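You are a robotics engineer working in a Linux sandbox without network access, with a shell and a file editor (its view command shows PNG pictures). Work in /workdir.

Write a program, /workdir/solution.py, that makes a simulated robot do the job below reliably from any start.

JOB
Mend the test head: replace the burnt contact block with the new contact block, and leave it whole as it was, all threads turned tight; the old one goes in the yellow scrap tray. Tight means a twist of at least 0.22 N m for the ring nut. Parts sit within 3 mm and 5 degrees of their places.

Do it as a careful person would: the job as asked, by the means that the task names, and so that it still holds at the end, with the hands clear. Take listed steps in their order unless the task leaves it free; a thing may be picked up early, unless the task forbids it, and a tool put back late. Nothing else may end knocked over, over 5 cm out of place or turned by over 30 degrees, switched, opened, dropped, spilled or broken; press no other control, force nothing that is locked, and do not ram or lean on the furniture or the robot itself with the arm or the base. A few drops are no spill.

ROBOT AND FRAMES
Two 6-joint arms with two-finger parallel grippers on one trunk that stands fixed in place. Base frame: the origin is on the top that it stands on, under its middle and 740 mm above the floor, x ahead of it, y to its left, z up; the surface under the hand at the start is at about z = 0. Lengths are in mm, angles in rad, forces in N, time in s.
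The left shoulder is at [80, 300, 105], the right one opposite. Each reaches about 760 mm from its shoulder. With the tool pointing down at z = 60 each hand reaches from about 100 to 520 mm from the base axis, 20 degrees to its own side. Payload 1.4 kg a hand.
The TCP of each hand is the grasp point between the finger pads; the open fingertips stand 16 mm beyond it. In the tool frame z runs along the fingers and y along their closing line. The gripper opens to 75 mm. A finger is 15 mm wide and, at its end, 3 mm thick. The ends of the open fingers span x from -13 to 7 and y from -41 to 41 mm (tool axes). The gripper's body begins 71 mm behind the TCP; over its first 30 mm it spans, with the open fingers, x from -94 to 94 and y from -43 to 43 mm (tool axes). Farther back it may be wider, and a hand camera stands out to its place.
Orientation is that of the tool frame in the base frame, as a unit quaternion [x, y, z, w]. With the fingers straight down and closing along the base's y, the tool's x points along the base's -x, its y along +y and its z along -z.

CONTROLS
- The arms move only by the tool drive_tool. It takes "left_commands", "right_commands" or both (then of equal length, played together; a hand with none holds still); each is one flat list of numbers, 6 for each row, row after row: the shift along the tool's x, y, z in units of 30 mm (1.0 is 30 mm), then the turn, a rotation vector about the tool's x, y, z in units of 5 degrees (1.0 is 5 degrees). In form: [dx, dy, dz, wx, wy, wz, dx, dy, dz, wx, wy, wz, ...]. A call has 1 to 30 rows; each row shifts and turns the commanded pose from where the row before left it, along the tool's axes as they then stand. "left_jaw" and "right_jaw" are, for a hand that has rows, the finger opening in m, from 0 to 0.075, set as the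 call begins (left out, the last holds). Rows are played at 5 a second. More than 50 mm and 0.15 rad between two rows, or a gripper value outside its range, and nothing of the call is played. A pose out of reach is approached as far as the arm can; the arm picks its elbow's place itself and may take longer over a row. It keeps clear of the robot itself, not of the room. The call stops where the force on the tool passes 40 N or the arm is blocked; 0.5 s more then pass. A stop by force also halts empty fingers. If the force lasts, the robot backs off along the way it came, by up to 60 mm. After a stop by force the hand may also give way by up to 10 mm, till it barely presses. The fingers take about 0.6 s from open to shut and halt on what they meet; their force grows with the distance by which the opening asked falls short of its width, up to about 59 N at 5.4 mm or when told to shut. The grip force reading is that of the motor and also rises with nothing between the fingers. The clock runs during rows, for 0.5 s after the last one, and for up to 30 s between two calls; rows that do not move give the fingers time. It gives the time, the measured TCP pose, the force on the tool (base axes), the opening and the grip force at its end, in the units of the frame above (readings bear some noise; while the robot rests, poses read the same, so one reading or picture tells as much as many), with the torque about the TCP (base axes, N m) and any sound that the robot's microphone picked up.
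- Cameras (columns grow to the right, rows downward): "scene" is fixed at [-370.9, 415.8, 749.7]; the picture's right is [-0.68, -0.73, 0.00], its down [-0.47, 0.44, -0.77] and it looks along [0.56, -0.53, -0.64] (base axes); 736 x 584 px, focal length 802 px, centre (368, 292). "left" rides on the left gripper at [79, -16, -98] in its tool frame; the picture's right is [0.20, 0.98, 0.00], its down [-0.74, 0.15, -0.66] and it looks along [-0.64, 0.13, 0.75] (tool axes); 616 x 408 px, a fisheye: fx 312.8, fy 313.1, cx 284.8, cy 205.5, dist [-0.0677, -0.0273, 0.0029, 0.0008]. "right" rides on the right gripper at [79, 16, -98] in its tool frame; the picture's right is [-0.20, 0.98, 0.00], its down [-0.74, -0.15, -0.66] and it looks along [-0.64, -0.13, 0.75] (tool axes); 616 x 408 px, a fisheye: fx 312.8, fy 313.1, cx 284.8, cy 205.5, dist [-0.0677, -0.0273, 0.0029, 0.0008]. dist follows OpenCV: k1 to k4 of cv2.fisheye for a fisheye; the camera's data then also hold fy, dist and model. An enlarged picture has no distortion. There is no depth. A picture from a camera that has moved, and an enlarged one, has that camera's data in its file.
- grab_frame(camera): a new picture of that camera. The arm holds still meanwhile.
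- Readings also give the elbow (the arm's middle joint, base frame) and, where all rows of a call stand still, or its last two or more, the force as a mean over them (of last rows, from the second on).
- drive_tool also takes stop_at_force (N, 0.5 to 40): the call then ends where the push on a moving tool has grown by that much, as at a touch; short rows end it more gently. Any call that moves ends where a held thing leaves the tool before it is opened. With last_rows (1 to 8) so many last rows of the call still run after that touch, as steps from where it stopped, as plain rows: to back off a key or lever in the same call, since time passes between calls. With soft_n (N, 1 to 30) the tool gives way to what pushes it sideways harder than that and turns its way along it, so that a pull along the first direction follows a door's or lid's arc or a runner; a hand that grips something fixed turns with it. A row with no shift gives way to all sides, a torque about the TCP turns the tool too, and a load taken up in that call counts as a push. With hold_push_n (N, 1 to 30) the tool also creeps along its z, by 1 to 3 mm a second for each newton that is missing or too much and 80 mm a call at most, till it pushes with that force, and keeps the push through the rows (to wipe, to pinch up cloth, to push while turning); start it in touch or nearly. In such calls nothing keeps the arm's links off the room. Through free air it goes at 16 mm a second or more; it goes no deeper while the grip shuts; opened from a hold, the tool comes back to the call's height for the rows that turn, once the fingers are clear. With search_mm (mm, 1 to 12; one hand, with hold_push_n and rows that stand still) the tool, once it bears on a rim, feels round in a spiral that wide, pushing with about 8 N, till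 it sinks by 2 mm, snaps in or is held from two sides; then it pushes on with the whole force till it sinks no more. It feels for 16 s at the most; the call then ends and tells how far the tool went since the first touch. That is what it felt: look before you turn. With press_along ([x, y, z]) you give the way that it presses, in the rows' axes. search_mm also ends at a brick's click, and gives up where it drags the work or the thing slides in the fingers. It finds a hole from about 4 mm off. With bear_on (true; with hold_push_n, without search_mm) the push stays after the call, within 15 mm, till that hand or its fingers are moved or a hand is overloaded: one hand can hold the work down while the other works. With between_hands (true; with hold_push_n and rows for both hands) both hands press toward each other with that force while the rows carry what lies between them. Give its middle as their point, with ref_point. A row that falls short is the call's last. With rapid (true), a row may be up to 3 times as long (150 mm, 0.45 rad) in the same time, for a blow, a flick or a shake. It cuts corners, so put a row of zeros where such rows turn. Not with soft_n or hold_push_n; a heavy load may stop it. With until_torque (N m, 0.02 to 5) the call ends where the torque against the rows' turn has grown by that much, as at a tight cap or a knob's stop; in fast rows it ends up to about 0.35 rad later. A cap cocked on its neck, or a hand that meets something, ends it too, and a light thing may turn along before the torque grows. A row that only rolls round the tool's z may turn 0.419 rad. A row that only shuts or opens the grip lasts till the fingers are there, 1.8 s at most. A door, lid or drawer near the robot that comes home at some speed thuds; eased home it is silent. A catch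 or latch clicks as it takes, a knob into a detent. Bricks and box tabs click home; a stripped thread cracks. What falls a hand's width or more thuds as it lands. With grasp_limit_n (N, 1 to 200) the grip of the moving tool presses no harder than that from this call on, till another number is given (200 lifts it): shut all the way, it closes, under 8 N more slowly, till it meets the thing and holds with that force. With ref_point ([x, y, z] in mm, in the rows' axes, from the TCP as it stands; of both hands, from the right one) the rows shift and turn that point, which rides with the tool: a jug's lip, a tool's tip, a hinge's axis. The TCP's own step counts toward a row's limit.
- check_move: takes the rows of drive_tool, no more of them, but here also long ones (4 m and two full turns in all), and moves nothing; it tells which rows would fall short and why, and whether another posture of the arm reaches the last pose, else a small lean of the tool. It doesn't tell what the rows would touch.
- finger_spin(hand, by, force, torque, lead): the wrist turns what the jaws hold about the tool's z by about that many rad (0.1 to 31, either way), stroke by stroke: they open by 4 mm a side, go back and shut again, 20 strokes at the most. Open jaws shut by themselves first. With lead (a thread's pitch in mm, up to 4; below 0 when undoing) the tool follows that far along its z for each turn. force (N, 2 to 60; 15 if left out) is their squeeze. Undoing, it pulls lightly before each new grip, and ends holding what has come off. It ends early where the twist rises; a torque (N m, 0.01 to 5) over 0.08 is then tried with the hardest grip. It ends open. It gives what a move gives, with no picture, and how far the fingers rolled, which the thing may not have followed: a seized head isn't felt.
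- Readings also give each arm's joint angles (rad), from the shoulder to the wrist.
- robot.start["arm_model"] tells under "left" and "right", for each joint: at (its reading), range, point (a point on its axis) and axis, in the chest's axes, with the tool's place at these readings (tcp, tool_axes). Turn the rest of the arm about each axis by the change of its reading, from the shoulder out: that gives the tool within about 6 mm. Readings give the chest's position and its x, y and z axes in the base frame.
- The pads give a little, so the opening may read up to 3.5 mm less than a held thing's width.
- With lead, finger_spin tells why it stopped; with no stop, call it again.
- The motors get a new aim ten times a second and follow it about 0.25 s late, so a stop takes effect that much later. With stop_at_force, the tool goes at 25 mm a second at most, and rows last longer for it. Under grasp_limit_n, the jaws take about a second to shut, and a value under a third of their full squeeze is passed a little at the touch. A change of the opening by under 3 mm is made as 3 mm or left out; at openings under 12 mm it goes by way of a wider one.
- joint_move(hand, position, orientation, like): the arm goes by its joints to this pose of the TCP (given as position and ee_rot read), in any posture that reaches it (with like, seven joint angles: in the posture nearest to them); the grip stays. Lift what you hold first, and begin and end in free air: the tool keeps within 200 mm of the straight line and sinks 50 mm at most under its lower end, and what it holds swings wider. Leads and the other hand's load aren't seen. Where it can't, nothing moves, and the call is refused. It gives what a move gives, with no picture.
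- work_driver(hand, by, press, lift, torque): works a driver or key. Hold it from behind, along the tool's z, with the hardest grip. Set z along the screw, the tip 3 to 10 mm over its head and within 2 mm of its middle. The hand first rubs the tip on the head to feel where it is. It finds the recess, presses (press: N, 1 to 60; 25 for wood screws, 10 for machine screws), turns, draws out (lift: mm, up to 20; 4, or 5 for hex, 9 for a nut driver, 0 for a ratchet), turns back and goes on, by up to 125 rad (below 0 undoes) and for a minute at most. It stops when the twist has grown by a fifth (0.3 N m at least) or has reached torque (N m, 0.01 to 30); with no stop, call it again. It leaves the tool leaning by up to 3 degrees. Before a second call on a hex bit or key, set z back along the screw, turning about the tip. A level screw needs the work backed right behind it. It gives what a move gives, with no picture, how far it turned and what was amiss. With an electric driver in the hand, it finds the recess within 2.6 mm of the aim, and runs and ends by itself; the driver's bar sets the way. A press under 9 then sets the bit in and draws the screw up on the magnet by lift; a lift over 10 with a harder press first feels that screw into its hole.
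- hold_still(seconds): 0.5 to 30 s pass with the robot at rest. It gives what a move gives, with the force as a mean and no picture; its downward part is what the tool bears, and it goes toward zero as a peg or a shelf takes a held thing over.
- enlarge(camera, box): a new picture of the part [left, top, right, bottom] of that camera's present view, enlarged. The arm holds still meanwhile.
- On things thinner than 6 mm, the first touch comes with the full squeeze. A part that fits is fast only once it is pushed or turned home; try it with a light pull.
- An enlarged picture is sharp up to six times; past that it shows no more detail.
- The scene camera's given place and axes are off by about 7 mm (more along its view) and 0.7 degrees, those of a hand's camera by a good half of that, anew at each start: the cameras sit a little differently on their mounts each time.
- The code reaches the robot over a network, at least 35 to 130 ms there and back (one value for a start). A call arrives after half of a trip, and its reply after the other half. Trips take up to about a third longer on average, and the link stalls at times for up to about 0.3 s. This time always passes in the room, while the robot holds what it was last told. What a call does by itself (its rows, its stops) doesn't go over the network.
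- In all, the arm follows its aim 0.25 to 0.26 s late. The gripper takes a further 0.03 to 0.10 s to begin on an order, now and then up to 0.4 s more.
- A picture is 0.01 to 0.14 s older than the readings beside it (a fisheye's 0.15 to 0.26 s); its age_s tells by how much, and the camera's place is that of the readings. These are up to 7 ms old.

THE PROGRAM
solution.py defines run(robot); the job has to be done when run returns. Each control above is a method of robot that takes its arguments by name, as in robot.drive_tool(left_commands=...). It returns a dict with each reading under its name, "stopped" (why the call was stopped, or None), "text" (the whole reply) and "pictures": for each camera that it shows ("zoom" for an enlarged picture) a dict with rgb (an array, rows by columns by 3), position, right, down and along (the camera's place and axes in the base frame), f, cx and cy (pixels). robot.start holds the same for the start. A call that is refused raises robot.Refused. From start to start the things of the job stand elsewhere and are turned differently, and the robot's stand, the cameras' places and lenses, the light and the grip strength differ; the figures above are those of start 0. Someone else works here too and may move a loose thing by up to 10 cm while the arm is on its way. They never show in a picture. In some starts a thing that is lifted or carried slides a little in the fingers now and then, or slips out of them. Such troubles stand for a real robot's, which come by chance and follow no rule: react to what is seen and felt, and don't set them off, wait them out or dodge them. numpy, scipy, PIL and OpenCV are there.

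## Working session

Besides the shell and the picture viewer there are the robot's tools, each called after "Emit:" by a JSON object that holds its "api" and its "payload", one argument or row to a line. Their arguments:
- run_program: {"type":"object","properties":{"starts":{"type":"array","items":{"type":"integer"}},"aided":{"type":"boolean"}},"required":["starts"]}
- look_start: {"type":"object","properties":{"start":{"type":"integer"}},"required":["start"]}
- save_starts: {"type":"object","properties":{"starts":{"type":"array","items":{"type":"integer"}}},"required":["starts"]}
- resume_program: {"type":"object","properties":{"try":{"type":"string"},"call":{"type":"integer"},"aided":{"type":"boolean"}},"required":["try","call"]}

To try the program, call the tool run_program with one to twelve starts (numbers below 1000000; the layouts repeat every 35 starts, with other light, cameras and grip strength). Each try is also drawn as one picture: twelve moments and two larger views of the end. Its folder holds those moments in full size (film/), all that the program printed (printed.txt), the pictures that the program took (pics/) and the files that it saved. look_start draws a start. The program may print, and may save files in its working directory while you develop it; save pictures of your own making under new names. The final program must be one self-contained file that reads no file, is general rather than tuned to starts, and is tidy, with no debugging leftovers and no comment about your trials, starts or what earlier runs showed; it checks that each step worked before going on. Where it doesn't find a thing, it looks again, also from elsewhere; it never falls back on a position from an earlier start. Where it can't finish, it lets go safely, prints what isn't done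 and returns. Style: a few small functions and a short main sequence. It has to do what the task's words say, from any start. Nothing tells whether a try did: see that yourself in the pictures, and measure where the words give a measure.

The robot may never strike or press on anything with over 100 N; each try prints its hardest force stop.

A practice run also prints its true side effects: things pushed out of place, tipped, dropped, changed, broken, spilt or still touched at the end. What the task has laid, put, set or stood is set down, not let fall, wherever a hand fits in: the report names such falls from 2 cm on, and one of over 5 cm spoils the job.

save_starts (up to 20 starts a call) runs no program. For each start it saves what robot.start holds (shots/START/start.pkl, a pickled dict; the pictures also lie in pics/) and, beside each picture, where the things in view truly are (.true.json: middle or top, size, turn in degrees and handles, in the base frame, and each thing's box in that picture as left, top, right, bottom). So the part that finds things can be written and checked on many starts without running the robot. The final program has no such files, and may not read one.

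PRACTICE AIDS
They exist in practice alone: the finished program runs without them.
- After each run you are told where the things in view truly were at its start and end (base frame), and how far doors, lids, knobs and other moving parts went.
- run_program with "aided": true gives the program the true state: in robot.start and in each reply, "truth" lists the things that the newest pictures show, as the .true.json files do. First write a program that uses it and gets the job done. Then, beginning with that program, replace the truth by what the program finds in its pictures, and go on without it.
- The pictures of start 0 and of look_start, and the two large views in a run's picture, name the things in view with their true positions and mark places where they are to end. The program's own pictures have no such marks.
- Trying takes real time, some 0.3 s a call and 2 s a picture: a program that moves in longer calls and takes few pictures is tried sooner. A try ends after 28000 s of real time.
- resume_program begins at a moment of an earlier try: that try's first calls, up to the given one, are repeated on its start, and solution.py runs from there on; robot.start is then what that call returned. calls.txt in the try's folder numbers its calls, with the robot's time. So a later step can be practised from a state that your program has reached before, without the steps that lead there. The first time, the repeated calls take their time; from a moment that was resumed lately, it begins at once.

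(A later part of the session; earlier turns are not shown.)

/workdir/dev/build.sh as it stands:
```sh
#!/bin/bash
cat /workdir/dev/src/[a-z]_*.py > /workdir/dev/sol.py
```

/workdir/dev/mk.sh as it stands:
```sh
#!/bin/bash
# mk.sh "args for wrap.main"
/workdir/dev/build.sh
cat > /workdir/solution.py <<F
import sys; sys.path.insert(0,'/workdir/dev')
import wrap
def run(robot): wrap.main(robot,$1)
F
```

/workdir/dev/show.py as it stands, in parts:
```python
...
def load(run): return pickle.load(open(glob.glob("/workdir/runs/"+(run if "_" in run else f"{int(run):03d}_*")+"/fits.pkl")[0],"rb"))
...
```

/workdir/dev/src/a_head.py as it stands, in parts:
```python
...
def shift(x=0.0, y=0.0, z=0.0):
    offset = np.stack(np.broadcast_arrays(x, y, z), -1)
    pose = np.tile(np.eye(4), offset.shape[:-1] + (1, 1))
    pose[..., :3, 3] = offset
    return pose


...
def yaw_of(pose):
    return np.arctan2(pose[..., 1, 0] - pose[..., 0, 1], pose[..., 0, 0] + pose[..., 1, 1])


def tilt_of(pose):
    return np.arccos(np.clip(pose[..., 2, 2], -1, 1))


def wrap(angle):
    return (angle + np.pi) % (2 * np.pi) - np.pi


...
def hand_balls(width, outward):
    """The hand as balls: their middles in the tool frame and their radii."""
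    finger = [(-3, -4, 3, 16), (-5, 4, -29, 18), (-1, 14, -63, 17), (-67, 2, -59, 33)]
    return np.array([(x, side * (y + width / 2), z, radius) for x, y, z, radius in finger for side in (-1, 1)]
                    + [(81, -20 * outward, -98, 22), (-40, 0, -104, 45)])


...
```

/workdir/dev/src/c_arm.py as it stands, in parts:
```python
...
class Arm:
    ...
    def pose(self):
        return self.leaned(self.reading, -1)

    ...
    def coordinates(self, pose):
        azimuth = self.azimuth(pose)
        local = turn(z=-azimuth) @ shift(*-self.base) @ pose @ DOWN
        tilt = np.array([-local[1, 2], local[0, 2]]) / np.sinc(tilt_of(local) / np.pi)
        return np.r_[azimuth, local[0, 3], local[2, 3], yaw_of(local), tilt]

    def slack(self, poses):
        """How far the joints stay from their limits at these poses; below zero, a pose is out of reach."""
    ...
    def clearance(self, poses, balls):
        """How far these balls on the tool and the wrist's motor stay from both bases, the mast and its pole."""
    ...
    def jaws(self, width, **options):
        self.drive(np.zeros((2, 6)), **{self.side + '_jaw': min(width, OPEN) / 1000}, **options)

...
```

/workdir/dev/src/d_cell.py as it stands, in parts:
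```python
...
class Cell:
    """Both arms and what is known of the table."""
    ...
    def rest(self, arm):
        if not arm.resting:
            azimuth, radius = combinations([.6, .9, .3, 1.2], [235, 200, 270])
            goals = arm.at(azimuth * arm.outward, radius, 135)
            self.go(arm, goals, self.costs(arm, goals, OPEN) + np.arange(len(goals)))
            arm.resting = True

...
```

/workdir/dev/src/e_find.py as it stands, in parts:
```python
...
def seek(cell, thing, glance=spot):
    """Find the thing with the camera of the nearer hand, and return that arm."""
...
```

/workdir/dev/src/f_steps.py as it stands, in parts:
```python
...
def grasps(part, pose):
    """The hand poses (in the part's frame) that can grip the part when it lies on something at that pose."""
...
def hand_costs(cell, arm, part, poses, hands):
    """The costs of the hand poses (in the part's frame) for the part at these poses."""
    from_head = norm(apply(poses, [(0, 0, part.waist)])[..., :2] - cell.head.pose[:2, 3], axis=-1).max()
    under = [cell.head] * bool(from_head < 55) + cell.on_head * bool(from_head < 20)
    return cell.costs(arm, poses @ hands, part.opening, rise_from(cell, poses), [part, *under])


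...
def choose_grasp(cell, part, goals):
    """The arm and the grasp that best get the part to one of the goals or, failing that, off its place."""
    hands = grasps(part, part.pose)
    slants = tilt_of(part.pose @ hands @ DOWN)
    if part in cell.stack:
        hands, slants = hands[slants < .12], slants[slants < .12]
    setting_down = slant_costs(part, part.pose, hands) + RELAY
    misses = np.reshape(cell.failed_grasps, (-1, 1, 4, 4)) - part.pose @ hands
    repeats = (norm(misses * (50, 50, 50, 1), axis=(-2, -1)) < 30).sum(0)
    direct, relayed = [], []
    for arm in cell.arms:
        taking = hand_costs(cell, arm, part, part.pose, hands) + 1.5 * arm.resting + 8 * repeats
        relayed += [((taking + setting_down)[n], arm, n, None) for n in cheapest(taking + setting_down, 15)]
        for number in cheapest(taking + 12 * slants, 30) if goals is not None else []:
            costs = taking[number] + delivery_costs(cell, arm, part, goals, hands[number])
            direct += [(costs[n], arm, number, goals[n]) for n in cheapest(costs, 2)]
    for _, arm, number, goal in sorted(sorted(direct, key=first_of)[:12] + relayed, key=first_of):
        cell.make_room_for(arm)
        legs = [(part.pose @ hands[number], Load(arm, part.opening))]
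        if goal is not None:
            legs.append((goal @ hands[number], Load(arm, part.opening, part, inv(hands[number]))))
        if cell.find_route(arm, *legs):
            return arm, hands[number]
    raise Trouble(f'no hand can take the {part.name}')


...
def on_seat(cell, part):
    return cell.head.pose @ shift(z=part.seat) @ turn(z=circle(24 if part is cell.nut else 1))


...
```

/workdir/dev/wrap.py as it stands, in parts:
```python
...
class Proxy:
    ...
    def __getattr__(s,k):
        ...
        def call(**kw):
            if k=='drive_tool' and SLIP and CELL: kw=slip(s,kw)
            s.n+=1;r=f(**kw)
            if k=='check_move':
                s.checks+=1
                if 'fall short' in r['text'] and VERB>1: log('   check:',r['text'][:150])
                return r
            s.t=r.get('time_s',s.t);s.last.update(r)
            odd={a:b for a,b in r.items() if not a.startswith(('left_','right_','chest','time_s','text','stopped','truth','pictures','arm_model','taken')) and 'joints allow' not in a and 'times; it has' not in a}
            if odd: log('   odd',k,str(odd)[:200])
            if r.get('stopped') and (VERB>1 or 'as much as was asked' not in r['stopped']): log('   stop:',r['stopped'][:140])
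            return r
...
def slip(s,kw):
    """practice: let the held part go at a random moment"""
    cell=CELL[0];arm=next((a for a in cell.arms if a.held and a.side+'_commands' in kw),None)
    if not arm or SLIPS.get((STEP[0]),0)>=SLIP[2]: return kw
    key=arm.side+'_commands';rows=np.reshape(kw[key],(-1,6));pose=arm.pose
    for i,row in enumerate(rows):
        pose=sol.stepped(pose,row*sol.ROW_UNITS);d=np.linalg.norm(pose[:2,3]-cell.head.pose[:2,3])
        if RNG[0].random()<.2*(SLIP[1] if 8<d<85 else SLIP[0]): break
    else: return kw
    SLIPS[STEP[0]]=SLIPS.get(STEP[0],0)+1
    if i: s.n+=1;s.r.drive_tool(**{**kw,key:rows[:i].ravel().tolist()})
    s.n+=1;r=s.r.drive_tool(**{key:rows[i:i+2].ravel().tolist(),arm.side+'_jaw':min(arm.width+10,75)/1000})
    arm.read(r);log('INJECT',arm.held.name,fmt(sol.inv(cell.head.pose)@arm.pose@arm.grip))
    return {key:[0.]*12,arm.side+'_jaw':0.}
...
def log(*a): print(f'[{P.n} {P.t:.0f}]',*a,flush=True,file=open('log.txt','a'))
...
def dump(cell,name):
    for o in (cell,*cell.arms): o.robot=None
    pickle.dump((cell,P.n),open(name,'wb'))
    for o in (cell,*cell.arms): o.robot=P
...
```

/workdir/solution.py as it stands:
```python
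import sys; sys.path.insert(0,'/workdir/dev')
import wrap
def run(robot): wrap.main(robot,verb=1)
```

View /workdir/runs/029_start33/film.png

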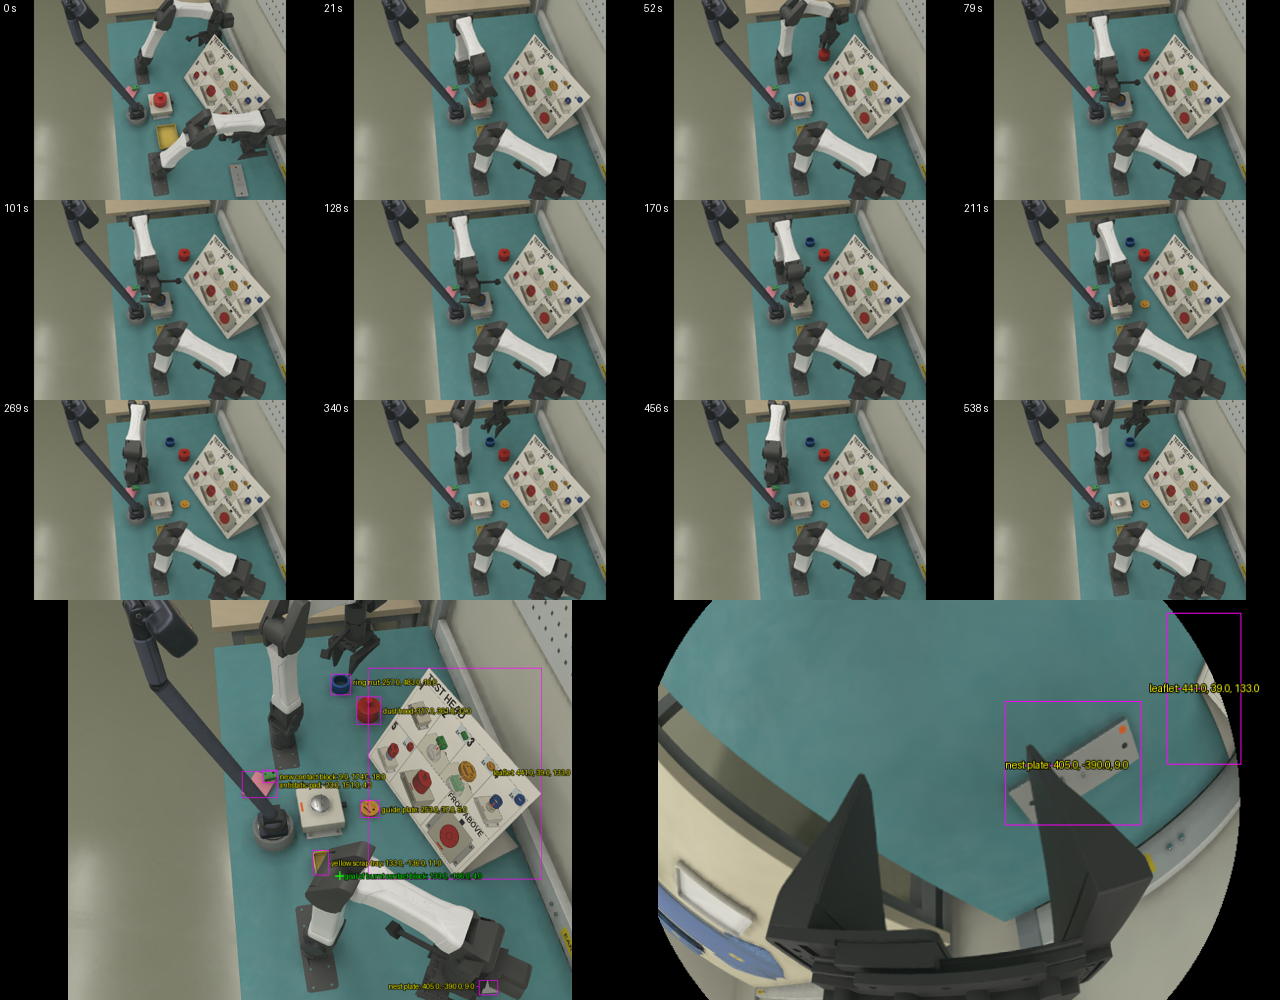

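```bash
cd /workdir/dev; cat show.py | head -30; cat > t14.py <<'E'
from sol import *
import pickle,sys
np.set_printoptions(precision=1,suppress=True,linewidth=170)
run=sys.argv[1]
cell,n=pickle.load(open(f'../runs/{run}/cp5.pkl','rb'))
PICS,FITS=pickle.load(open(f'../runs/{run}/fits.pkl','rb'))
g=[f for f in FITS if f['edges'][0][1]=='green' and f['match']>.7]
for f in g[:6]: print(f['id'],f['match'],f['pose'][:3,3],np.degrees(yaw_of(f['pose'])),np.degrees(tilt_of(f['pose'])))
part=cell.new_block;part.pose=g[0]['pose']
hands=grasps(part,part.pose)
for arm in cell.arms:
    P=part.pose@hands
    c=hand_costs(cell,arm,part,part.pose,hands)
    s=arm.slack(P);s2=arm.slack(shift(z=25)@P);cl=arm.clearance(P,hand_balls(54,arm.outward))
    for i in range(len(hands)):
        if s[i]>-.1: print(arm.side,np.degrees(arm.coordinates(P[i])[3:]),f'slack {s[i]:.2f} {s2[i]:.2f} clear {cl[i]:.0f} cost {c[i]:.1f}')
E
python3 t14.py 029_start33
```

```text
"""show.py RUN cols width id...   draws the fits on the pictures"""
import sys,glob,pickle
from sol import *
def load(run): return pickle.load(open(glob.glob("/workdir/runs/"+(run if "_" in run else f"{int(run):03d}_*")+"/fits.pkl")[0],"rb"))
def view(p):
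    v=View(dict(p['pic'],rgb=cv2.imdecode(p['png'],1)),p['gains']);v.pose=p['pose'];v.eye=v.pose[:3,3];return v
def draw(v,pose,edges,im,col=(255,255,0),sc=1):
    for p in v.pixels(apply(pose,outline(v,pose,edges)[0])): cv2.circle(im,tuple(np.round(((p+.5)*sc-.5)*16).astype(int).tolist()),14,col,-1,cv2.LINE_AA,4)
def sheet(ims,cols,w,out='/workdir/dev/m.png'):
    ims=[cv2.resize(i,(w,int(i.shape[0]*w/i.shape[1])),interpolation=cv2.INTER_AREA) for i in ims]
    H=max(i.shape[0] for i in ims);M=np.zeros((H*((len(ims)+cols-1)//cols),w*cols,3),np.uint8)
    for k,i in enumerate(ims): M[k//cols*H:k//cols*H+i.shape[0],k%cols*w:k%cols*w+w]=i
    cv2.imwrite(out,M[...,::-1])
if __name__=='__main__':
    PICS,FITS=load(sys.argv[1]);ims=[]
    for i in map(int,sys.argv[4:]):
        v=view(PICS[i]);im=np.clip(v.image*1.15,0,255).astype(np.uint8);best={}
        for f in FITS:
            k=f['edges'][0][1:]+(len(f['edges']),)
            if f['id']==i and f['match']>=best.get(k,{'match':-1})['match']: best[k]=f
        for f in best.values(): v.screens=f['screens'];draw(v,f['pose'],f['edges'],im,(255,255,0) if f['match']>.45 else (255,0,255))
        cv2.putText(im,f"#{i} "+' '.join(f"{f['match']:.2f}" for f in best.values()),(5,25),0,.8,(255,255,255),2);ims.append(im)
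    sheet(ims,int(sys.argv[2]),int(sys.argv[3]))
20 0.9242047974589666 [ 25.7 179.7   9.4] 93.25608881269083 0.17829169901274233
20 0.9242047974589666 [ 25.7 179.7   9.4] 93.24341268269293 0.19216749585342138
20 0.9242047974589666 [ 25.7 179.7   9.3] 93.20807310001263 0.2618127163800281
21 0.9617818987490001 [ 22.7 183.1   9.9] 93.25262232667016 0.6937476950051505
22 0.9745212658326667 [ 23.3 182.7   9.8] 93.76171528713422 0.3131673982530607
23 0.9490425316653335 [ 23.4 182.3   9.2] 93.7611670458634 0.2133656988671533
left [-70.8  -0.2   0.1] slack 0.49 0.37 clear 9 cost 5.3
left [19.2 -0.2  0.1] slack 0.53 0.42 clear -7 cost 13.6
left [109.2  -0.2   0.1] slack 0.25 0.25 clear -1 cost 11.5
left [-70.3   6.9   2.6] slack 0.48 0.36 clear 13 cost 3.4
left [19.  -2.6  7.2] slack 0.48 0.37 clear 4 cost 7.1
left [108.7  -7.3  -2.3] slack 0.34 0.32 clear 2 cost 10.0
left [-69.9  13.9   5.2] slack 0.46 0.34 clear 19 cost 1.9
left [18.8 -5.  14.3] slack 0.42 0.31 clear 1 cost 8.9
left [108.2 -14.4  -4.6] slack 0.42 0.33 clear 4 cost 8.0
left [-160.3    7.4  -21.1] slack 0.07 0.07 clear -54 cost inf
left [-69.4  20.9   8. ] slack 0.43 0.31 clear 25 cost 0.8
left [18.6 -7.3 21.4] slack 0.36 0.25 clear -8 cost 16.5
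left [107.7 -21.6  -6.7] slack 0.42 0.33 clear 3 cost 8.5
left [-160.1   10.   -28.1] slack 0.16 0.11 clear -54 cost inf
left [-68.9  27.8  10.9] slack 0.39 0.28 clear 31 cost 0.4
left [18.5 -9.7 28.5] slack 0.29 0.19 clear -10 cost inf
left [107.2 -28.8  -8.8] slack 0.43 0.33 clear 2 cost 11.2
left [-159.9   12.7  -35.1] slack 0.12 0.08 clear -55 cost inf
left [-68.5  34.7  13.8] slack 0.35 0.24 clear 35 cost 0.5
left [ 18.3 -12.   35.7] slack 0.22 0.13 clear -8 cost inf
left [106.8 -36.1 -10.7] slack 0.45 0.33 clear 3 cost 11.2
left [-73.6 -43.3 -12.6] slack 0.06 0.06 clear 2 cost 12.1
left [ 20.2  15.4 -42.2] slack 0.22 0.32 clear -25 cost inf
left [-73.2 -36.1 -10.7] slack 0.14 0.14 clear -0 cost 11.9
left [ 20.1  12.7 -35.1] slack 0.26 0.36 clear -13 cost inf
left [-72.8 -28.8  -8.8] slack 0.22 0.22 clear -1 cost 11.6
left [ 19.9  10.  -28.1] slack 0.31 0.41 clear -14 cost inf
left [111.1  27.8  10.9] slack -0.07 -0.07 clear -4 cost inf
left [-72.3 -21.6  -6.7] slack 0.31 0.31 clear -0 cost 10.7
left [ 19.7   7.4 -21.1] slack 0.37 0.47 clear -14 cost inf
left [110.6  20.9   8. ] slack -0.01 -0.01 clear -6 cost inf
left [-71.8 -14.4  -4.6] slack 0.40 0.36 clear 1 cost 9.2
left [ 19.5   4.9 -14.1] slack 0.43 0.49 clear -15 cost inf
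left [110.1  13.9   5.2] slack 0.07 0.07 clear -6 cost 14.6
left [-71.3  -7.3  -2.3] slack 0.48 0.37 clear 4 cost 7.3
left [19.3  2.3 -7. ] slack 0.50 0.46 clear -13 cost inf
left [109.7   6.9   2.6] slack 0.16 0.16 clear -4 cost 12.5
right [89.2  0.1 -0.1] slack 0.06 0.02 clear 11 cost 9.3
right [-90.8   0.1  -0.1] slack 0.07 0.03 clear -41 cost inf
right [89.  -7.4 -0. ] slack 0.05 0.01 clear 16 cost 8.0
right [-90.7   7.6  -0.2] slack 0.06 0.02 clear -31 cost inf
right [ 88.9 -14.9   0.2] slack 0.04 -0.00 clear 21 cost inf
right [-90.5  15.1  -0.3] slack 0.05 0.02 clear -16 cost inf
right [ 88.7 -22.4   0.4] slack 0.02 -0.02 clear 27 cost inf
right [-90.4  22.6  -0.3] slack 0.04 0.00 clear 1 cost 14.2
right [ 88.6 -29.9   0.6] slack -0.00 -0.08 clear 30 cost inf
right [-90.3  30.1  -0.3] slack 0.02 -0.02 clear 0 cost inf
right [ 88.5 -37.4   0.9] slack -0.04 -0.18 clear 30 cost inf
right [-90.1  37.6  -0.2] slack -0.00 -0.09 clear 0 cost inf
right [ -0.9  -0.6 -45.1] slack 0.42 0.41 clear -21 cost inf
right [90.  45.1 -0.2] slack -0.02 -0.14 clear -12 cost inf
right [-91.6 -44.9   1.1] slack -0.08 -0.23 clear 6 cost inf
right [ -0.9  -0.4 -37.6] slack 0.37 0.35 clear -16 cost inf
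right [89.9 37.6 -0.2] slack 0.03 -0.05 clear -28 cost inf
right [-91.5 -37.4   0.9] slack 0.02 -0.10 clear 1 cost inf
right [ -0.9  -0.3 -30.1] slack 0.30 0.28 clear -6 cost 13.0
right [89.7 30.1 -0.3] slack 0.05 0.01 clear -39 cost inf
right [-91.4 -29.9   0.6] slack 0.04 -0.03 clear -2 cost inf
right [ -0.9  -0.2 -22.6] slack 0.23 0.20 clear -10 cost 16.3
right [89.6 22.6 -0.3] slack 0.06 0.02 clear -40 cost inf
right [-91.3 -22.4   0.4] slack 0.05 0.01 clear -6 cost 18.9
right [ -0.9  -0.1 -15.1] slack 0.14 0.11 clear -25 cost inf
right [89.5 15.1 -0.3] slack 0.06 0.02 clear -29 cost inf
right [-91.1 -14.9   0.2] slack 0.06 0.02 clear -25 cost inf
right [-0.8  0.  -7.6] slack 0.02 -0.04 clear -42 cost inf
right [89.3  7.6 -0.2] slack 0.07 0.02 clear -11 cost 21.9
right [-91.   -7.4  -0. ] slack 0.07 0.03 clear -39 cost inf
```

```bash
cd /workdir/dev; cat > x3.py <<'E'
from sol import *
import wrap,sol,pickle
def extra(cell):
    part=cell.new_block
    arm=seek(cell,part)
    fr=Cell.find_route
    def f(c,arm,*legs):
        r=fr(c,arm,*legs);wrap.log('  find_route',arm.side,len(legs),np.degrees(arm.coordinates(legs[0][0])[3:]),bool(r));return r
    Cell.find_route=f
    cf=Arm.can_follow
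    def g(arm,path):
        picks = np.unique(np.linspace(0, len(path) - 1, 29).round().astype(int))
        rows = arm.rows([arm.pose, *np.array(path)[picks]])
        t=arm.robot.check_move(**{arm.side + '_commands': rows.ravel().tolist()})['text']
        if 'fall short' in t:
            wrap.log('   ',len(picks),t[:400].replace('\n',' '))
            import re
            m=re.search(r'[Rr]ows? (\d+)',t)
            if m: 
                p=np.array(path)[picks][min(int(m.group(1)),len(picks))-1];c=arm.coordinates(p);wrap.log('     at',p[:3,3],c[1],np.degrees(c[3:]),arm.clearance(p,hand_balls(arm.width,arm.outward)),arm.slack(p),arm.width)
        return 'fall short' not in t
    Arm.can_follow=g
    try: choose_grasp(cell,part,on_seat(cell,part))
    except Trouble: pass
    raise SystemExit
E
./mk.sh "resume=('029_start33',5),stop=5,extra=__import__('x3').extra"; ls ../runs | tail -3
```

```text
029_start24
029_start33
029_start4
```

Emit:
{"api": "resume_program", "payload": {
  "try": "029_start33",
  "call": 175
}}

```text
start 33: the program ran to its end; ended at 263 s after 26 calls; force stops 0; side effects: none; picture: runs/030_start33/film.png
truly, at the start (base frame, mm): new contact block middle [9.0, 174.0, 18.0], turned 6.0 degrees; dust hood middle [125.0, 50.0, 66.0], turned -90.0 degrees; yellow scrap tray top [133.0, -136.0, 4.0], turned -90.0 degrees; nest plate middle [405.0, -390.0, 9.0], turned -95.0 degrees; leaflet middle [441.0, 39.0, 133.0], turned -72.0 degrees; yellow scrap tray middle [133.0, -136.0, 11.0], turned -90.0 degrees
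truly, at the end (base frame, mm): new contact block middle [9.0, 174.0, 18.0], turned 6.0 degrees; guide plate middle [253.0, 37.0, 6.0], turned -57.0 degrees; dust hood middle [317.0, 361.0, 32.0], turned 93.0 degrees; ring nut middle [257.0, 483.0, 16.0], turned 5.0 degrees; nest plate middle [405.0, -390.0, 9.0], turned -95.0 degrees; yellow scrap tray middle [133.0, -136.0, 11.0], turned -90.0 degrees; antistatic pad middle [-23.0, 151.0, 4.0], turned -123.0 degrees; leaflet middle [441.0, 39.0, 133.0], turned -72.0 degrees
```

```bash
cd /workdir; cat runs/030_start33/log.txt | cut -c1-330 | head -70
```

```text
[178 246]   travel left [  1.  184.9  97.3] y-96.8 t1.0 miss [3.6 0.5 2.2] cost 0.9 rank 0
[181 248]     19 left hand would fall short: row 5, 19 (row 5: the arm would meet the robot's body; short by 13.0 mm and 0.087 rad; no clear posture reaches the last pose from here)
[181 248]      at [  6.  183.4  64.5] 128.4770765789941 [38.  -0.  -0.8] 29.527334604467356 0.3683639896531763 54.5
[181 248]   find_route left 2 [108.8  -0.5  -0.1] False
[182 248]   find_route left 1 [-0. -0. -0.] True
[183 255]   travel left [256.4 431.9 134.5] y33.8 t0.4 miss [ 1.6  2.  -0.5] cost 0.8 rank 0
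[183 255]   find_route right 2 [89.2  0.5 -0.1] False
[184 255]     20 left hand would fall short: row 18, 19, 20 (row 18: the arm would meet the robot's body; short by 9.0 mm and 0.052 rad; no clear posture reaches the last pose from here; it does with the tool turned by [0.349, 0.384, 0.017] rad about the base axes)
[184 255]      at [ 26.3 179.6  63.7] 125.02268613379127 [18.8 -0.5 -0.1] 10.766889106962523 0.37128915638423177 54.5
[184 255]   find_route left 2 [18.8 -0.5 -0.1] False
[185 255]     20 left hand would fall short: row 15, 16, 17, 18, 19, 20 (row 15: the arm would meet the robot's body; short by 26.0 mm and 0.297 rad; no clear posture reaches the last pose from here)
[185 255]      at [ 95.6 183.8  66.7] 121.56714529569402 [-57.   11.1   4. ] 19.535703517865016 0.29634900212677956 54.5
[185 255]   find_route left 1 [-70.2  13.6   5. ] False
[186 255]     20 left hand would fall short: row 15, 16, 17, 18, 19, 20 (row 15: the arm would meet the robot's body; short by 37.0 mm and 0.367 rad; no clear posture reaches the last pose from here)
[186 255]      at [ 87.7 175.5  65.5] 127.50219799885085 [-57.4   5.4   1.9] 20.998409036010372 0.32827730133040367 54.5
[186 255]   find_route left 1 [-70.7   6.6   2.4] False
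[187 255]     20 left hand would fall short: row 15, 16, 17, 18, 19, 20 (row 15: the arm would meet the robot's body; short by 24.0 mm and 0.244 rad; no clear posture reaches the last pose from here)
[187 255]      at [ 99.8 184.8  67.8] 121.87868516708127 [-56.6  16.8   6.2] 23.865947560187237 0.27070616221588206 54.5
[187 255]   find_route left 1 [-69.7  20.6   7.7] False
[188 255]     20 left hand would fall short: row 15, 16, 18, 19, 20 (row 15: the arm would meet the robot's body; short by 13.0 mm and 0.14 rad; no clear posture reaches the last pose from here)
[188 255]      at [ 85.5 162.7  71.4] 139.689870157668 [-57.8  -0.3  -0.1] 30.50858735532296 0.3359577003561652 54.5
[188 255]   find_route left 1 [-71.2  -0.5  -0.1] False
[189 255]     20 left hand would fall short: row 15, 16, 17, 18, 19, 20 (row 15: the arm would meet the robot's body; short by 24.0 mm and 0.244 rad; no clear posture reaches the last pose from here)
[189 255]      at [ 99.1 184.3  68.6] 122.18050987157395 [-56.3  22.5   8.5] 8.409049923499353 0.2419792452260287 54.5
[189 255]   find_route left 1 [-69.2  27.6  10.5] False
[190 255]     20 left hand would fall short: row 13, 14, 15, 16, 17, 18, 19, 20 (row 13: the arm would meet the robot's body; short by 22.0 mm and 0.227 rad; no clear posture reaches the last pose from here)
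[190 255]      at [109.3 200.4  70.2] 111.17617720172314 [-47.3  23.8   9.1] 21.32845018824664 0.22229619846694504 54.5
[190 255]   find_route left 1 [-68.8  34.5  13.4] False
[191 255]     20 left hand would fall short: row 15, 16, 17, 18, 19, 20 (row 15: the arm would meet the robot's body; short by 7.0 mm and 0.07 rad; no clear posture reaches the last pose from here)
[191 255]      at [ 86.4 163.1  71.4] 139.3857557090111 [-58.2  -6.1  -2.1] 27.150085786421087 0.34330125489901414 54.5
[191 255]   find_route left 1 [-71.7  -7.6  -2.4] False
[192 255]     20 left hand would fall short: row 18, 19, 20 (row 18: the arm would meet the robot's body; short by 12.0 mm and 0.07 rad; no clear posture reaches the last pose from here; it does with the tool turned by [0.349, 0.384, 0.07] rad about the base axes)
[192 255]      at [ 26.3 178.4  64.3] 126.13516114914512 [18.6 -2.9  7. ] 23.060022054445497 0.31908841084874334 54.5
[192 255]   find_route left 1 [18.6 -2.9  7. ] False
[193 255]     22 left hand would fall short: row 20, 22 (row 20: the arm would meet the robot's body; short by 24.0 mm and 0.035 rad; no clear posture reaches the last pose from here)
[193 255]      at [ 28.6 179.7  65.4] 124.29041116453672 [107.8 -14.7  -4.7] 1.6968137626657835 0.2737462690848619 54.5
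[193 255]   find_route left 1 [107.8 -14.7  -4.7] False
[193 255]   find_route right 1 [89. -7.  0.] False
[193 255]   find_route right 1 [89.2  0.5 -0.1] False
[194 255]     20 left hand would fall short: row 17, 18, 19, 20 (row 17: the arm would meet the robot's body; short by 25.0 mm and 0.192 rad; no clear posture reaches the last pose from here; it does with the tool turned by [0.175, 0.192, 0.052] rad about the base axes)
[194 255]      at [ 52.1 185.   65.6] 115.31434921925396 [17.3 -4.9 13.2] 27.080735564739356 0.26008676861798796 54.5
[194 255]   find_route left 1 [18.4 -5.2 14.1] False
[195 255]     22 left hand would fall short: row 18, 19, 20, 21, 22 (row 18: the arm would meet the robot's body; short by 10.0 mm and 0.017 rad; no clear posture reaches the last pose from here)
[195 255]      at [ 85.6 165.3  70.9] 137.08534803886843 [96.3 -6.7 -2.2] 18.0804402425552 0.29731761864986944 54.5
[195 255]   find_route left 1 [108.3  -7.6  -2.4] False
[196 255]     22 left hand would fall short: row 19, 20, 21, 22 (row 19: the arm would meet the robot's body; short by 13.0 mm and 0.017 rad; no clear posture reaches the last pose from here)
[196 255]      at [ 42.  170.   71.4] 131.22037028901403 [102.8  -0.4  -0.1] 12.259683302729854 0.25286239704467506 54.5
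[196 255]   find_route left 1 [108.8  -0.5  -0.1] False
[196 255]   find_route right 1 [ 88.9 -14.5   0.2] False
[197 255]     20 left hand would fall short: row 15, 16, 17, 18, 19, 20 (row 15: the arm would meet the robot's body; short by 6.0 mm and 0.052 rad; no clear posture reaches the last pose from here)
[197 255]      at [ 87.3 163.6  71.3] 139.09489674514867 [-58.6 -11.9  -3.9] 24.03841907836997 0.3424287961568685 54.5
[197 255]   find_route left 1 [-72.2 -14.7  -4.7] False
[198 255]     22 left hand would fall short: row 20, 22 (row 20: the arm would meet the robot's body; short by 22.0 mm and 0.035 rad; no clear posture reaches the last pose from here)
[198 255]      at [ 29.7 179.8  65.9] 123.95417194904405 [107.4 -21.9  -6.8] 2.9083945647245883 0.272022369425337 54.5
[198 255]   find_route left 1 [107.4 -21.9  -6.8] False
[199 255]     22 left hand would fall short: row 20, 22 (row 20: the arm would meet the robot's body; short by 20.0 mm and 0.035 rad; no clear posture reaches the last pose from here)
[199 255]      at [ 25.1 179.5  64.3] 125.4070896306317 [109.3   6.6   2.4] -1.3432885105599865 0.16200909901867167 54.5
[199 255]   find_route left 1 [109.3   6.6   2.4] False
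[199 255]   find_route right 1 [-90.4  23.   -0.2] False
[200 255]     29 right hand would fall short: row 27, 28, 29 (row 27: the arm would meet the robot's body; short by 13.0 mm and 0.035 rad; no clear posture reaches the last pose from here)
[200 255]      at [ 26.5 175.1  64.5] 476.3000799895769 [ -1.   -0.  -30.1] 1.403658079831132 0.268292407247805 75.0
[200 255]   find_route right 1 [ -1.   -0.  -30.1] False
[201 255]     29 right hand would fall short: row 27, 28, 29 (row 27: the arm would meet the robot's body; short by 7.0 mm and 0.0 rad; no clear posture reaches the last pose from here)
[201 255]      at [ 26.5 176.2  64.8] 477.35510724565944 [ -0.9   0.1 -22.6] -10.454836197060274 0.18984831291310225 75.0
[201 255]   find_route right 1 [ -0.9   0.1 -22.6] False
[201 255]   find_route right 1 [-91.3 -22.    0.4] False
[201 255] TROUBLE no hand can take the new contact block
```

```bash
cd /workdir; ls runs/*/self.pkl; cat dev/x1.py; ls -t dev/*.py | head -20; cat dev/kin.py | head -40; python3 - <<'E'
import json
for s in range(35):
    import glob
    th={}
    for f in glob.glob(f'shots/{s}/pics/*.true.json')+glob.glob(f'shots/{s}/*.true.json'):
        d=json.load(open(f))
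        d=d if isinstance(d,list) else d.get('things',d)
        for t in d: th[t['name']]=t
    n=[t for k,t in th.items() if k.startswith('new')]
    h=[t for k,t in th.items() if k.startswith('dust')]
    print(s,n and n[0].get('centre'),h and h[0].get('centre')[:2],end=' ;  ')
E
```

```text
runs/026_start13/self.pkl
runs/027_start13/self.pkl
from sol import *
import wrap,sol,pickle
def extra(cell):
    for limit in (200,40,200,40):
        sol.GRIP_FORCE=limit
        arm=sol.take(cell,cell.nut,None);o=[];t0=wrap.P.t
        try:
            for i in range(40):
                d=(1,1,-1,-1)[i//2%4]*12
                arm.drive(np.array([[d,0,0,0,0,0]]*2)/ROW_UNITS);o.append(f"{wrap.P.last[arm.side+'_grasp_force']:.0f}")
                if i%10==9: arm.find_grip(arm.look());o.append(str(inv(arm.grip)[:3,3].round(1)))
            arm.lower(50,5);arm.release();arm.lift(25)
        except Trouble: o.append('LOST');arm.jaws(75)
        print(limit,t0,*o)
    raise SystemExit
dev/sol.py
dev/x3.py
dev/t14.py
dev/wrap.py
dev/t7.py
dev/t13.py
dev/sol_v2.py
dev/crop.py
dev/t12.py
dev/t11.py
dev/t10.py
dev/x2.py
dev/t9.py
dev/x1.py
dev/t8.py
dev/ed.py
dev/t6.py
dev/show.py
dev/t5.py
dev/t4.py
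import numpy as np, pickle
from scipy.spatial.transform import Rotation as Rot
def fk(m,q,chest=np.array([0,0,105.])):
    T=np.eye(4)
    for i in range(7):
        a=np.array(m['axis'][i]); 
        if not a.any(): continue
        a=a/np.linalg.norm(a)
        R=Rot.from_rotvec(a*(q[i]-m['at'][i])).as_matrix(); p=np.array(m['point'][i])
        A=np.eye(4);A[:3,:3]=R;A[:3,3]=p-R@p
        T=T@A
    B=np.eye(4);B[:3,:3]=np.array(m['tool_axes']).T;B[:3,3]=m['tcp']
    T=T@B;T[:3,3]+=chest
    return T
if __name__=='__main__':
    np.set_printoptions(precision=3,suppress=True,linewidth=150)
    for s in (0,3,12):
      d=pickle.load(open(f'shots/{s}/start.pkl','rb'))
      for side in ('left','right'):
        m=d['arm_model'][side]
        q=[0,0,0,np.pi/2,np.pi/2,np.pi/2,0]
        print(fk(m,q)[:3].ravel())
        # joints at the reference posture
        T=np.eye(4)
        for i in range(7):
            a=np.array(m['axis'][i])
            if not a.any(): continue
            a=a/np.linalg.norm(a);p=np.array(m['point'][i])
            if s==0: print(i,T[:3,:3]@p+T[:3,3],T[:3,:3]@a)
            R=Rot.from_rotvec(a*(q[i]-m['at'][i])).as_matrix()
            A=np.eye(4);A[:3,:3]=R;A[:3,3]=p-R@p
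            T=T@A
    for s in range(35):
      d=pickle.load(open(f'shots/{s}/start.pkl','rb'))
      print(s,d['left_position'],d['right_position'],d['left_ee_rot'],d['right_ee_rot'], d['pictures']['scene']['position'],d['pictures']['scene']['f'],d['pictures']['left']['f'])
0 [186.0, 132.0, 10.0] [125.0, -50.0] ;  1 [22.0, 117.0, 10.0] [175.0, 50.0] ;  2 [255.0, 145.0, 18.0] [175.0, 0.0] ;  3 [186.0, -59.0, 10.0] [175.0, 100.0] ;  4 [58.0, 115.0, 10.0] [175.0, 200.0] ;  5 [263.0, 201.0, 10.0] [175.0, 100.0] ;  6 [229.0, 99.0, 10.0] [175.0, -50.0] ;  7 [333.0, 256.0, 10.0] [175.0, 100.0] ;  8 [179.0, -82.0, 10.0] [175.0, -200.0] ;  9 [239.0, 312.0, 10.0] [175.0, 100.0] ;  10 [310.0, 104.0, 10.0] [175.0, 100.0] ;  11 [69.0, 151.0, 10.0] [175.0, 0.0] ;  12 [103.0, 509.0, 10.0] [175.0, 200.0] ;  13 [292.0, 0.0, 10.0] [175.0, 0.0] ;  14 [228.0, 354.0, 10.0] [175.0, 100.0] ;  15 [187.0, 228.0, 10.0] [175.0, 100.0] ;  16 [12.0, 100.0, 10.0] [175.0, -100.0] ;  17 [94.0, 123.0, 10.0] [175.0, 0.0] ;  18 [293.0, 277.0, 10.0] [175.0, 100.0] ;  19 [273.0, 301.0, 10.0] [175.0, 100.0] ;  20 [310.0, 76.0, 10.0] [175.0, 100.0] ;  21 [98.0, -59.0, 10.0] [175.0, -200.0] ;  22 [233.0, 141.0, 10.0] [175.0, -100.0] ;  23 [195.0, 350.0, 10.0] [175.0, 200.0] ;  24 [34.0, -78.0, 10.0] [175.0, -200.0] ;  25 [333.0, 67.0, 10.0] [175.0, 100.0] ;  26 [280.0, 70.0, 10.0] [175.0, 50.0] ;  27 [97.0, 133.0, 10.0] [175.0, 0.0] ;  28 [278.0, 185.0, 10.0] [175.0, 0.0] ;  29 [62.0, -111.0, 10.0] [175.0, -200.0] ;  30 [51.0, 135.0, 10.0] [175.0, -50.0] ;  31 [287.0, 139.0, 10.0] [175.0, 100.0] ;  32 [264.0, 234.0, 10.0] [175.0, 100.0] ;  33 [9.0, 174.0, 18.0] [125.0, 50.0] ;  34 [49.0, 487.0, 14.0] [175.0, 200.0] ;  
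```

```bash
cd /workdir/dev; cat > x4.py <<'E'
from sol import *
import wrap,sol,pickle
def extra(cell):
    for a in cell.arms: cell.rest(a)
    seed=int(abs(sum(cell.robot.start['left_position']))*10)
    rng=np.random.default_rng(seed);out=[]
    for arm in cell.arms: arm.lean=np.zeros(2)
    def ask(arm,path):
        rows=arm.rows([arm.pose,*path])
        try: return cell.robot.check_move(**{arm.side+'_commands':rows.ravel().tolist()})['text']
        except cell.robot.Refused as e: return 'REFUSED '+str(e)
    for width in (54,75,30):
      for arm in cell.arms: arm.jaws(width)
      n=len(out)+{54:800,75:350,30:250}[width]
      while len(out)<n:
        arm=cell.arms[int(rng.random()<.25)];o=arm.outward
        z=rng.uniform(10,70) if rng.random()<.6 else rng.uniform(10,130);yaw=rng.uniform(-2,2)
        tx,ty=(0,0) if rng.random()<.25 else (rng.uniform(-.6,.6),rng.uniform(-.75,.75))
        if rng.random()<.6:
            kind='base';az=np.full(26,rng.uniform(-2.3,2.3));r=np.linspace(220,45,26)
        else:
            kind='mast';phi=rng.uniform(-1.9,2.3)*o;d=np.linspace(195,20,26)
            xy=np.c_[d*np.cos(phi),d*np.sin(phi)]-arm.base[:2];az=np.arctan2(xy[:,1],xy[:,0]);r=norm(xy,axis=1)
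        line=arm.at(az,r,z,yaw,tx,ty);ok=arm.slack(line)>0.01
        cl=arm.clearance(line,hand_balls(width,o));good=ok&(cl>25)
        if not good.any(): continue
        k=np.argmax(good);m=k+np.argmin(np.r_[ok[k:],False])
        if m-k<6 or cl[k:m].min()>30: continue
        line=line[k:m]
        path=[arm.at(0,260,120,yaw/2),arm.at(az[k]/2,max(r[k],230),max(z,60),yaw,tx,ty),arm.at(az[k]*.8,r[k],z,yaw,tx,ty),*line]
        out.append((kind,arm.side,width,z,yaw,tx,ty,np.array(path),ask(arm,path)))
    pickle.dump(out,open('self.pkl','wb'))
    raise SystemExit
E
./mk.sh "stop=1,extra=__import__('x4').extra"
```

```text
(no output)
```

Emit:
{"api": "run_program", "payload": {
  "starts": [0,1,4,13,16,21,25,27]
}}

```text
start 0: the program ran to its end; ended at 151 s after 1427 calls; force stops 0; side effects: none; picture: runs/031_start0/film.png
truly, at the start (base frame, mm): new contact block middle [186.0, 132.0, 10.0], turned 36.0 degrees; dust hood middle [125.0, -50.0, 66.0], turned -90.0 degrees; yellow scrap tray top [261.0, -320.0, 4.0], turned -129.0 degrees; yellow scrap tray middle [261.0, -320.0, 11.0], turned -129.0 degrees; nest plate middle [405.0, -490.0, 9.0], turned -96.0 degrees; leaflet middle [413.0, 54.0, 133.0], turned -78.0 degrees; antistatic pad middle [105.0, 170.0, 4.0], turned -90.0 degrees
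truly, at the end (base frame, mm): new contact block middle [186.0, 132.0, 10.0], turned 36.0 degrees; dust hood middle [125.0, -50.0, 66.0], turned -90.0 degrees; yellow scrap tray top [261.0, -320.0, 4.0], turned -129.0 degrees; yellow scrap tray middle [261.0, -320.0, 11.0], turned -129.0 degrees; nest plate middle [405.0, -490.0, 9.0], turned -96.0 degrees; antistatic pad middle [105.0, 170.0, 4.0], turned -90.0 degrees; leaflet middle [413.0, 54.0, 133.0], turned -78.0 degrees

start 1: the program ran to its end; ended at 115 s after 1427 calls; force stops 0; side effects: none; picture: runs/031_start1/film.png
truly, at the start (base frame, mm): new contact block middle [22.0, 117.0, 10.0], turned -91.0 degrees; dust hood middle [175.0, 50.0, 66.0], turned -90.0 degrees; yellow scrap tray top [106.0, -156.0, 4.0], turned -104.0 degrees; nest plate middle [455.0, -390.0, 9.0], turned -95.0 degrees; antistatic pad middle [155.0, 270.0, 4.0], turned -90.0 degrees; leaflet middle [471.0, -22.0, 133.0], turned -79.0 degrees; yellow scrap tray middle [106.0, -156.0, 11.0], turned -104.0 degrees
truly, at the end (base frame, mm): new contact block middle [22.0, 117.0, 10.0], turned -91.0 degrees; dust hood middle [175.0, 50.0, 66.0], turned -90.0 degrees; yellow scrap tray top [106.0, -156.0, 4.0], turned -104.0 degrees; antistatic pad middle [155.0, 270.0, 4.0], turned -90.0 degrees; nest plate middle [455.0, -390.0, 9.0], turned -95.0 degrees; yellow scrap tray middle [106.0, -156.0, 11.0], turned -104.0 degrees

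start 4: the program ran to its end; ended at 201 s after 1427 calls; force stops 0; side effects: none; picture: runs/031_start4/film.png
truly, at the start (base frame, mm): new contact block middle [58.0, 115.0, 10.0], turned -30.0 degrees; dust hood middle [175.0, 200.0, 66.0], turned -90.0 degrees; yellow scrap tray top [218.0, -66.0, 4.0], turned -69.0 degrees; nest plate middle [455.0, -240.0, 9.0], turned -95.0 degrees; leaflet middle [430.0, 196.0, 133.0], turned -87.0 degrees; antistatic pad middle [155.0, 420.0, 4.0], turned -90.0 degrees; yellow scrap tray middle [218.0, -66.0, 11.0], turned -69.0 degrees
truly, at the end (base frame, mm): new contact block middle [58.0, 115.0, 10.0], turned -30.0 degrees; dust hood middle [175.0, 200.0, 66.0], turned -90.0 degrees; antistatic pad middle [155.0, 420.0, 4.0], turned -90.0 degrees; leaflet middle [430.0, 196.0, 133.0], turned -87.0 degrees; nest plate middle [455.0, -240.0, 9.0], turned -95.0 degrees; yellow scrap tray middle [218.0, -66.0, 11.0], turned -69.0 degrees

start 13: the program ran to its end; ended at 119 s after 1427 calls; force stops 0; side effects: none; picture: runs/031_start13/film.png
truly, at the start (base frame, mm): new contact block middle [292.0, 0.0, 10.0], turned 90.0 degrees; dust hood middle [175.0, 0.0, 66.0], turned -90.0 degrees; yellow scrap tray top [253.0, -268.0, 4.0], turned -90.0 degrees; yellow scrap tray middle [253.0, -268.0, 11.0], turned -90.0 degrees; nest plate middle [455.0, -440.0, 9.0], turned -95.0 degrees; antistatic pad middle [155.0, 220.0, 4.0], turned -90.0 degrees; leaflet middle [460.0, -2.0, 133.0], turned -87.0 degrees
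truly, at the end (base frame, mm): new contact block middle [292.0, 0.0, 10.0], turned 90.0 degrees; dust hood middle [175.0, 0.0, 66.0], turned -90.0 degrees; yellow scrap tray top [253.0, -268.0, 4.0], turned -90.0 degrees; yellow scrap tray middle [253.0, -268.0, 11.0], turned -90.0 degrees; nest plate middle [455.0, -440.0, 9.0], turned -95.0 degrees; antistatic pad middle [155.0, 220.0, 4.0], turned -90.0 degrees

start 16: the program ran to its end; ended at 149 s after 1427 calls; force stops 0; side effects: none; picture: runs/031_start16/film.png
truly, at the start (base frame, mm): new contact block middle [12.0, 100.0, 10.0], turned 53.0 degrees; dust hood middle [175.0, -100.0, 66.0], turned -90.0 degrees; yellow scrap tray top [256.0, -282.0, 4.0], turned -128.0 degrees; yellow scrap tray middle [256.0, -282.0, 11.0], turned -128.0 degrees; leaflet middle [455.0, -138.0, 133.0], turned -93.0 degrees; nest plate middle [455.0, -540.0, 9.0], turned -95.0 degrees; antistatic pad middle [155.0, 120.0, 4.0], turned -90.0 degrees
truly, at the end (base frame, mm): new contact block middle [12.0, 100.0, 10.0], turned 53.0 degrees; dust hood middle [175.0, -100.0, 66.0], turned -90.0 degrees; yellow scrap tray top [256.0, -282.0, 4.0], turned -128.0 degrees; yellow scrap tray middle [256.0, -282.0, 11.0], turned -128.0 degrees; nest plate middle [455.0, -540.0, 9.0], turned -95.0 degrees; leaflet middle [455.0, -138.0, 133.0], turned -93.0 degrees; antistatic pad middle [155.0, 120.0, 4.0], turned -90.0 degrees

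start 21: the program ran to its end; ended at 107 s after 1427 calls; force stops 0; side effects: none; picture: runs/031_start21/film.png
truly, at the start (base frame, mm): new contact block middle [98.0, -59.0, 10.0], turned 179.0 degrees; dust hood middle [175.0, -200.0, 66.0], turned -90.0 degrees; yellow scrap tray top [147.0, -487.0, 4.0], turned -78.0 degrees; leaflet middle [466.0, -146.0, 133.0], turned -85.0 degrees; yellow scrap tray middle [147.0, -487.0, 11.0], turned -78.0 degrees; antistatic pad middle [155.0, 20.0, 4.0], turned -90.0 degrees; nest plate middle [455.0, -640.0, 9.0], turned -95.0 degrees
truly, at the end (base frame, mm): new contact block middle [98.0, -59.0, 10.0], turned 179.0 degrees; dust hood middle [175.0, -200.0, 66.0], turned -90.0 degrees; yellow scrap tray top [147.0, -487.0, 4.0], turned -78.0 degrees; yellow scrap tray middle [147.0, -487.0, 11.0], turned -78.0 degrees; nest plate middle [455.0, -640.0, 9.0], turned -95.0 degrees; leaflet middle [466.0, -146.0, 133.0], turned -85.0 degrees; antistatic pad middle [155.0, 20.0, 4.0], turned -90.0 degrees

start 25: the program ran to its end; ended at 152 s after 1427 calls; force stops 0; side effects: none; picture: runs/031_start25/film.png
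truly, at the start (base frame, mm): new contact block middle [333.0, 67.0, 10.0], turned 63.0 degrees; dust hood middle [175.0, 100.0, 66.0], turned -90.0 degrees; yellow scrap tray top [161.0, -155.0, 4.0], turned -69.0 degrees; nest plate middle [455.0, -340.0, 9.0], turned -95.0 degrees; leaflet middle [511.0, 55.0, 133.0], turned -83.0 degrees; antistatic pad middle [155.0, 320.0, 4.0], turned -90.0 degrees; yellow scrap tray middle [161.0, -155.0, 11.0], turned -69.0 degrees
truly, at the end (base frame, mm): new contact block middle [333.0, 67.0, 10.0], turned 63.0 degrees; dust hood middle [175.0, 100.0, 66.0], turned -90.0 degrees; yellow scrap tray top [161.0, -155.0, 4.0], turned -69.0 degrees; antistatic pad middle [155.0, 320.0, 4.0], turned -90.0 degrees; nest plate middle [455.0, -340.0, 9.0], turned -95.0 degrees; yellow scrap tray middle [161.0, -155.0, 11.0], turned -69.0 degrees; leaflet middle [511.0, 55.0, 133.0], turned -83.0 degrees

start 27: the program ran to its end; ended at 125 s after 1427 calls; force stops 0; side effects: none; picture: runs/031_start27/film.png
truly, at the start (base frame, mm): new contact block middle [97.0, 133.0, 10.0], turned 121.0 degrees; dust hood middle [175.0, 0.0, 66.0], turned -90.0 degrees; yellow scrap tray top [177.0, -191.0, 4.0], turned -75.0 degrees; yellow scrap tray middle [177.0, -191.0, 11.0], turned -75.0 degrees; nest plate middle [455.0, -440.0, 9.0], turned -95.0 degrees; leaflet middle [482.0, -117.0, 133.0], turned -103.0 degrees; antistatic pad middle [155.0, 220.0, 4.0], turned -90.0 degrees
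truly, at the end (base frame, mm): new contact block middle [97.0, 133.0, 10.0], turned 121.0 degrees; dust hood middle [175.0, 0.0, 66.0], turned -90.0 degrees; yellow scrap tray top [177.0, -191.0, 4.0], turned -75.0 degrees; nest plate middle [455.0, -440.0, 9.0], turned -95.0 degrees; antistatic pad middle [155.0, 220.0, 4.0], turned -90.0 degrees; yellow scrap tray middle [177.0, -191.0, 11.0], turned -75.0 degrees; leaflet middle [482.0, -117.0, 133.0], turned -103.0 degrees
```

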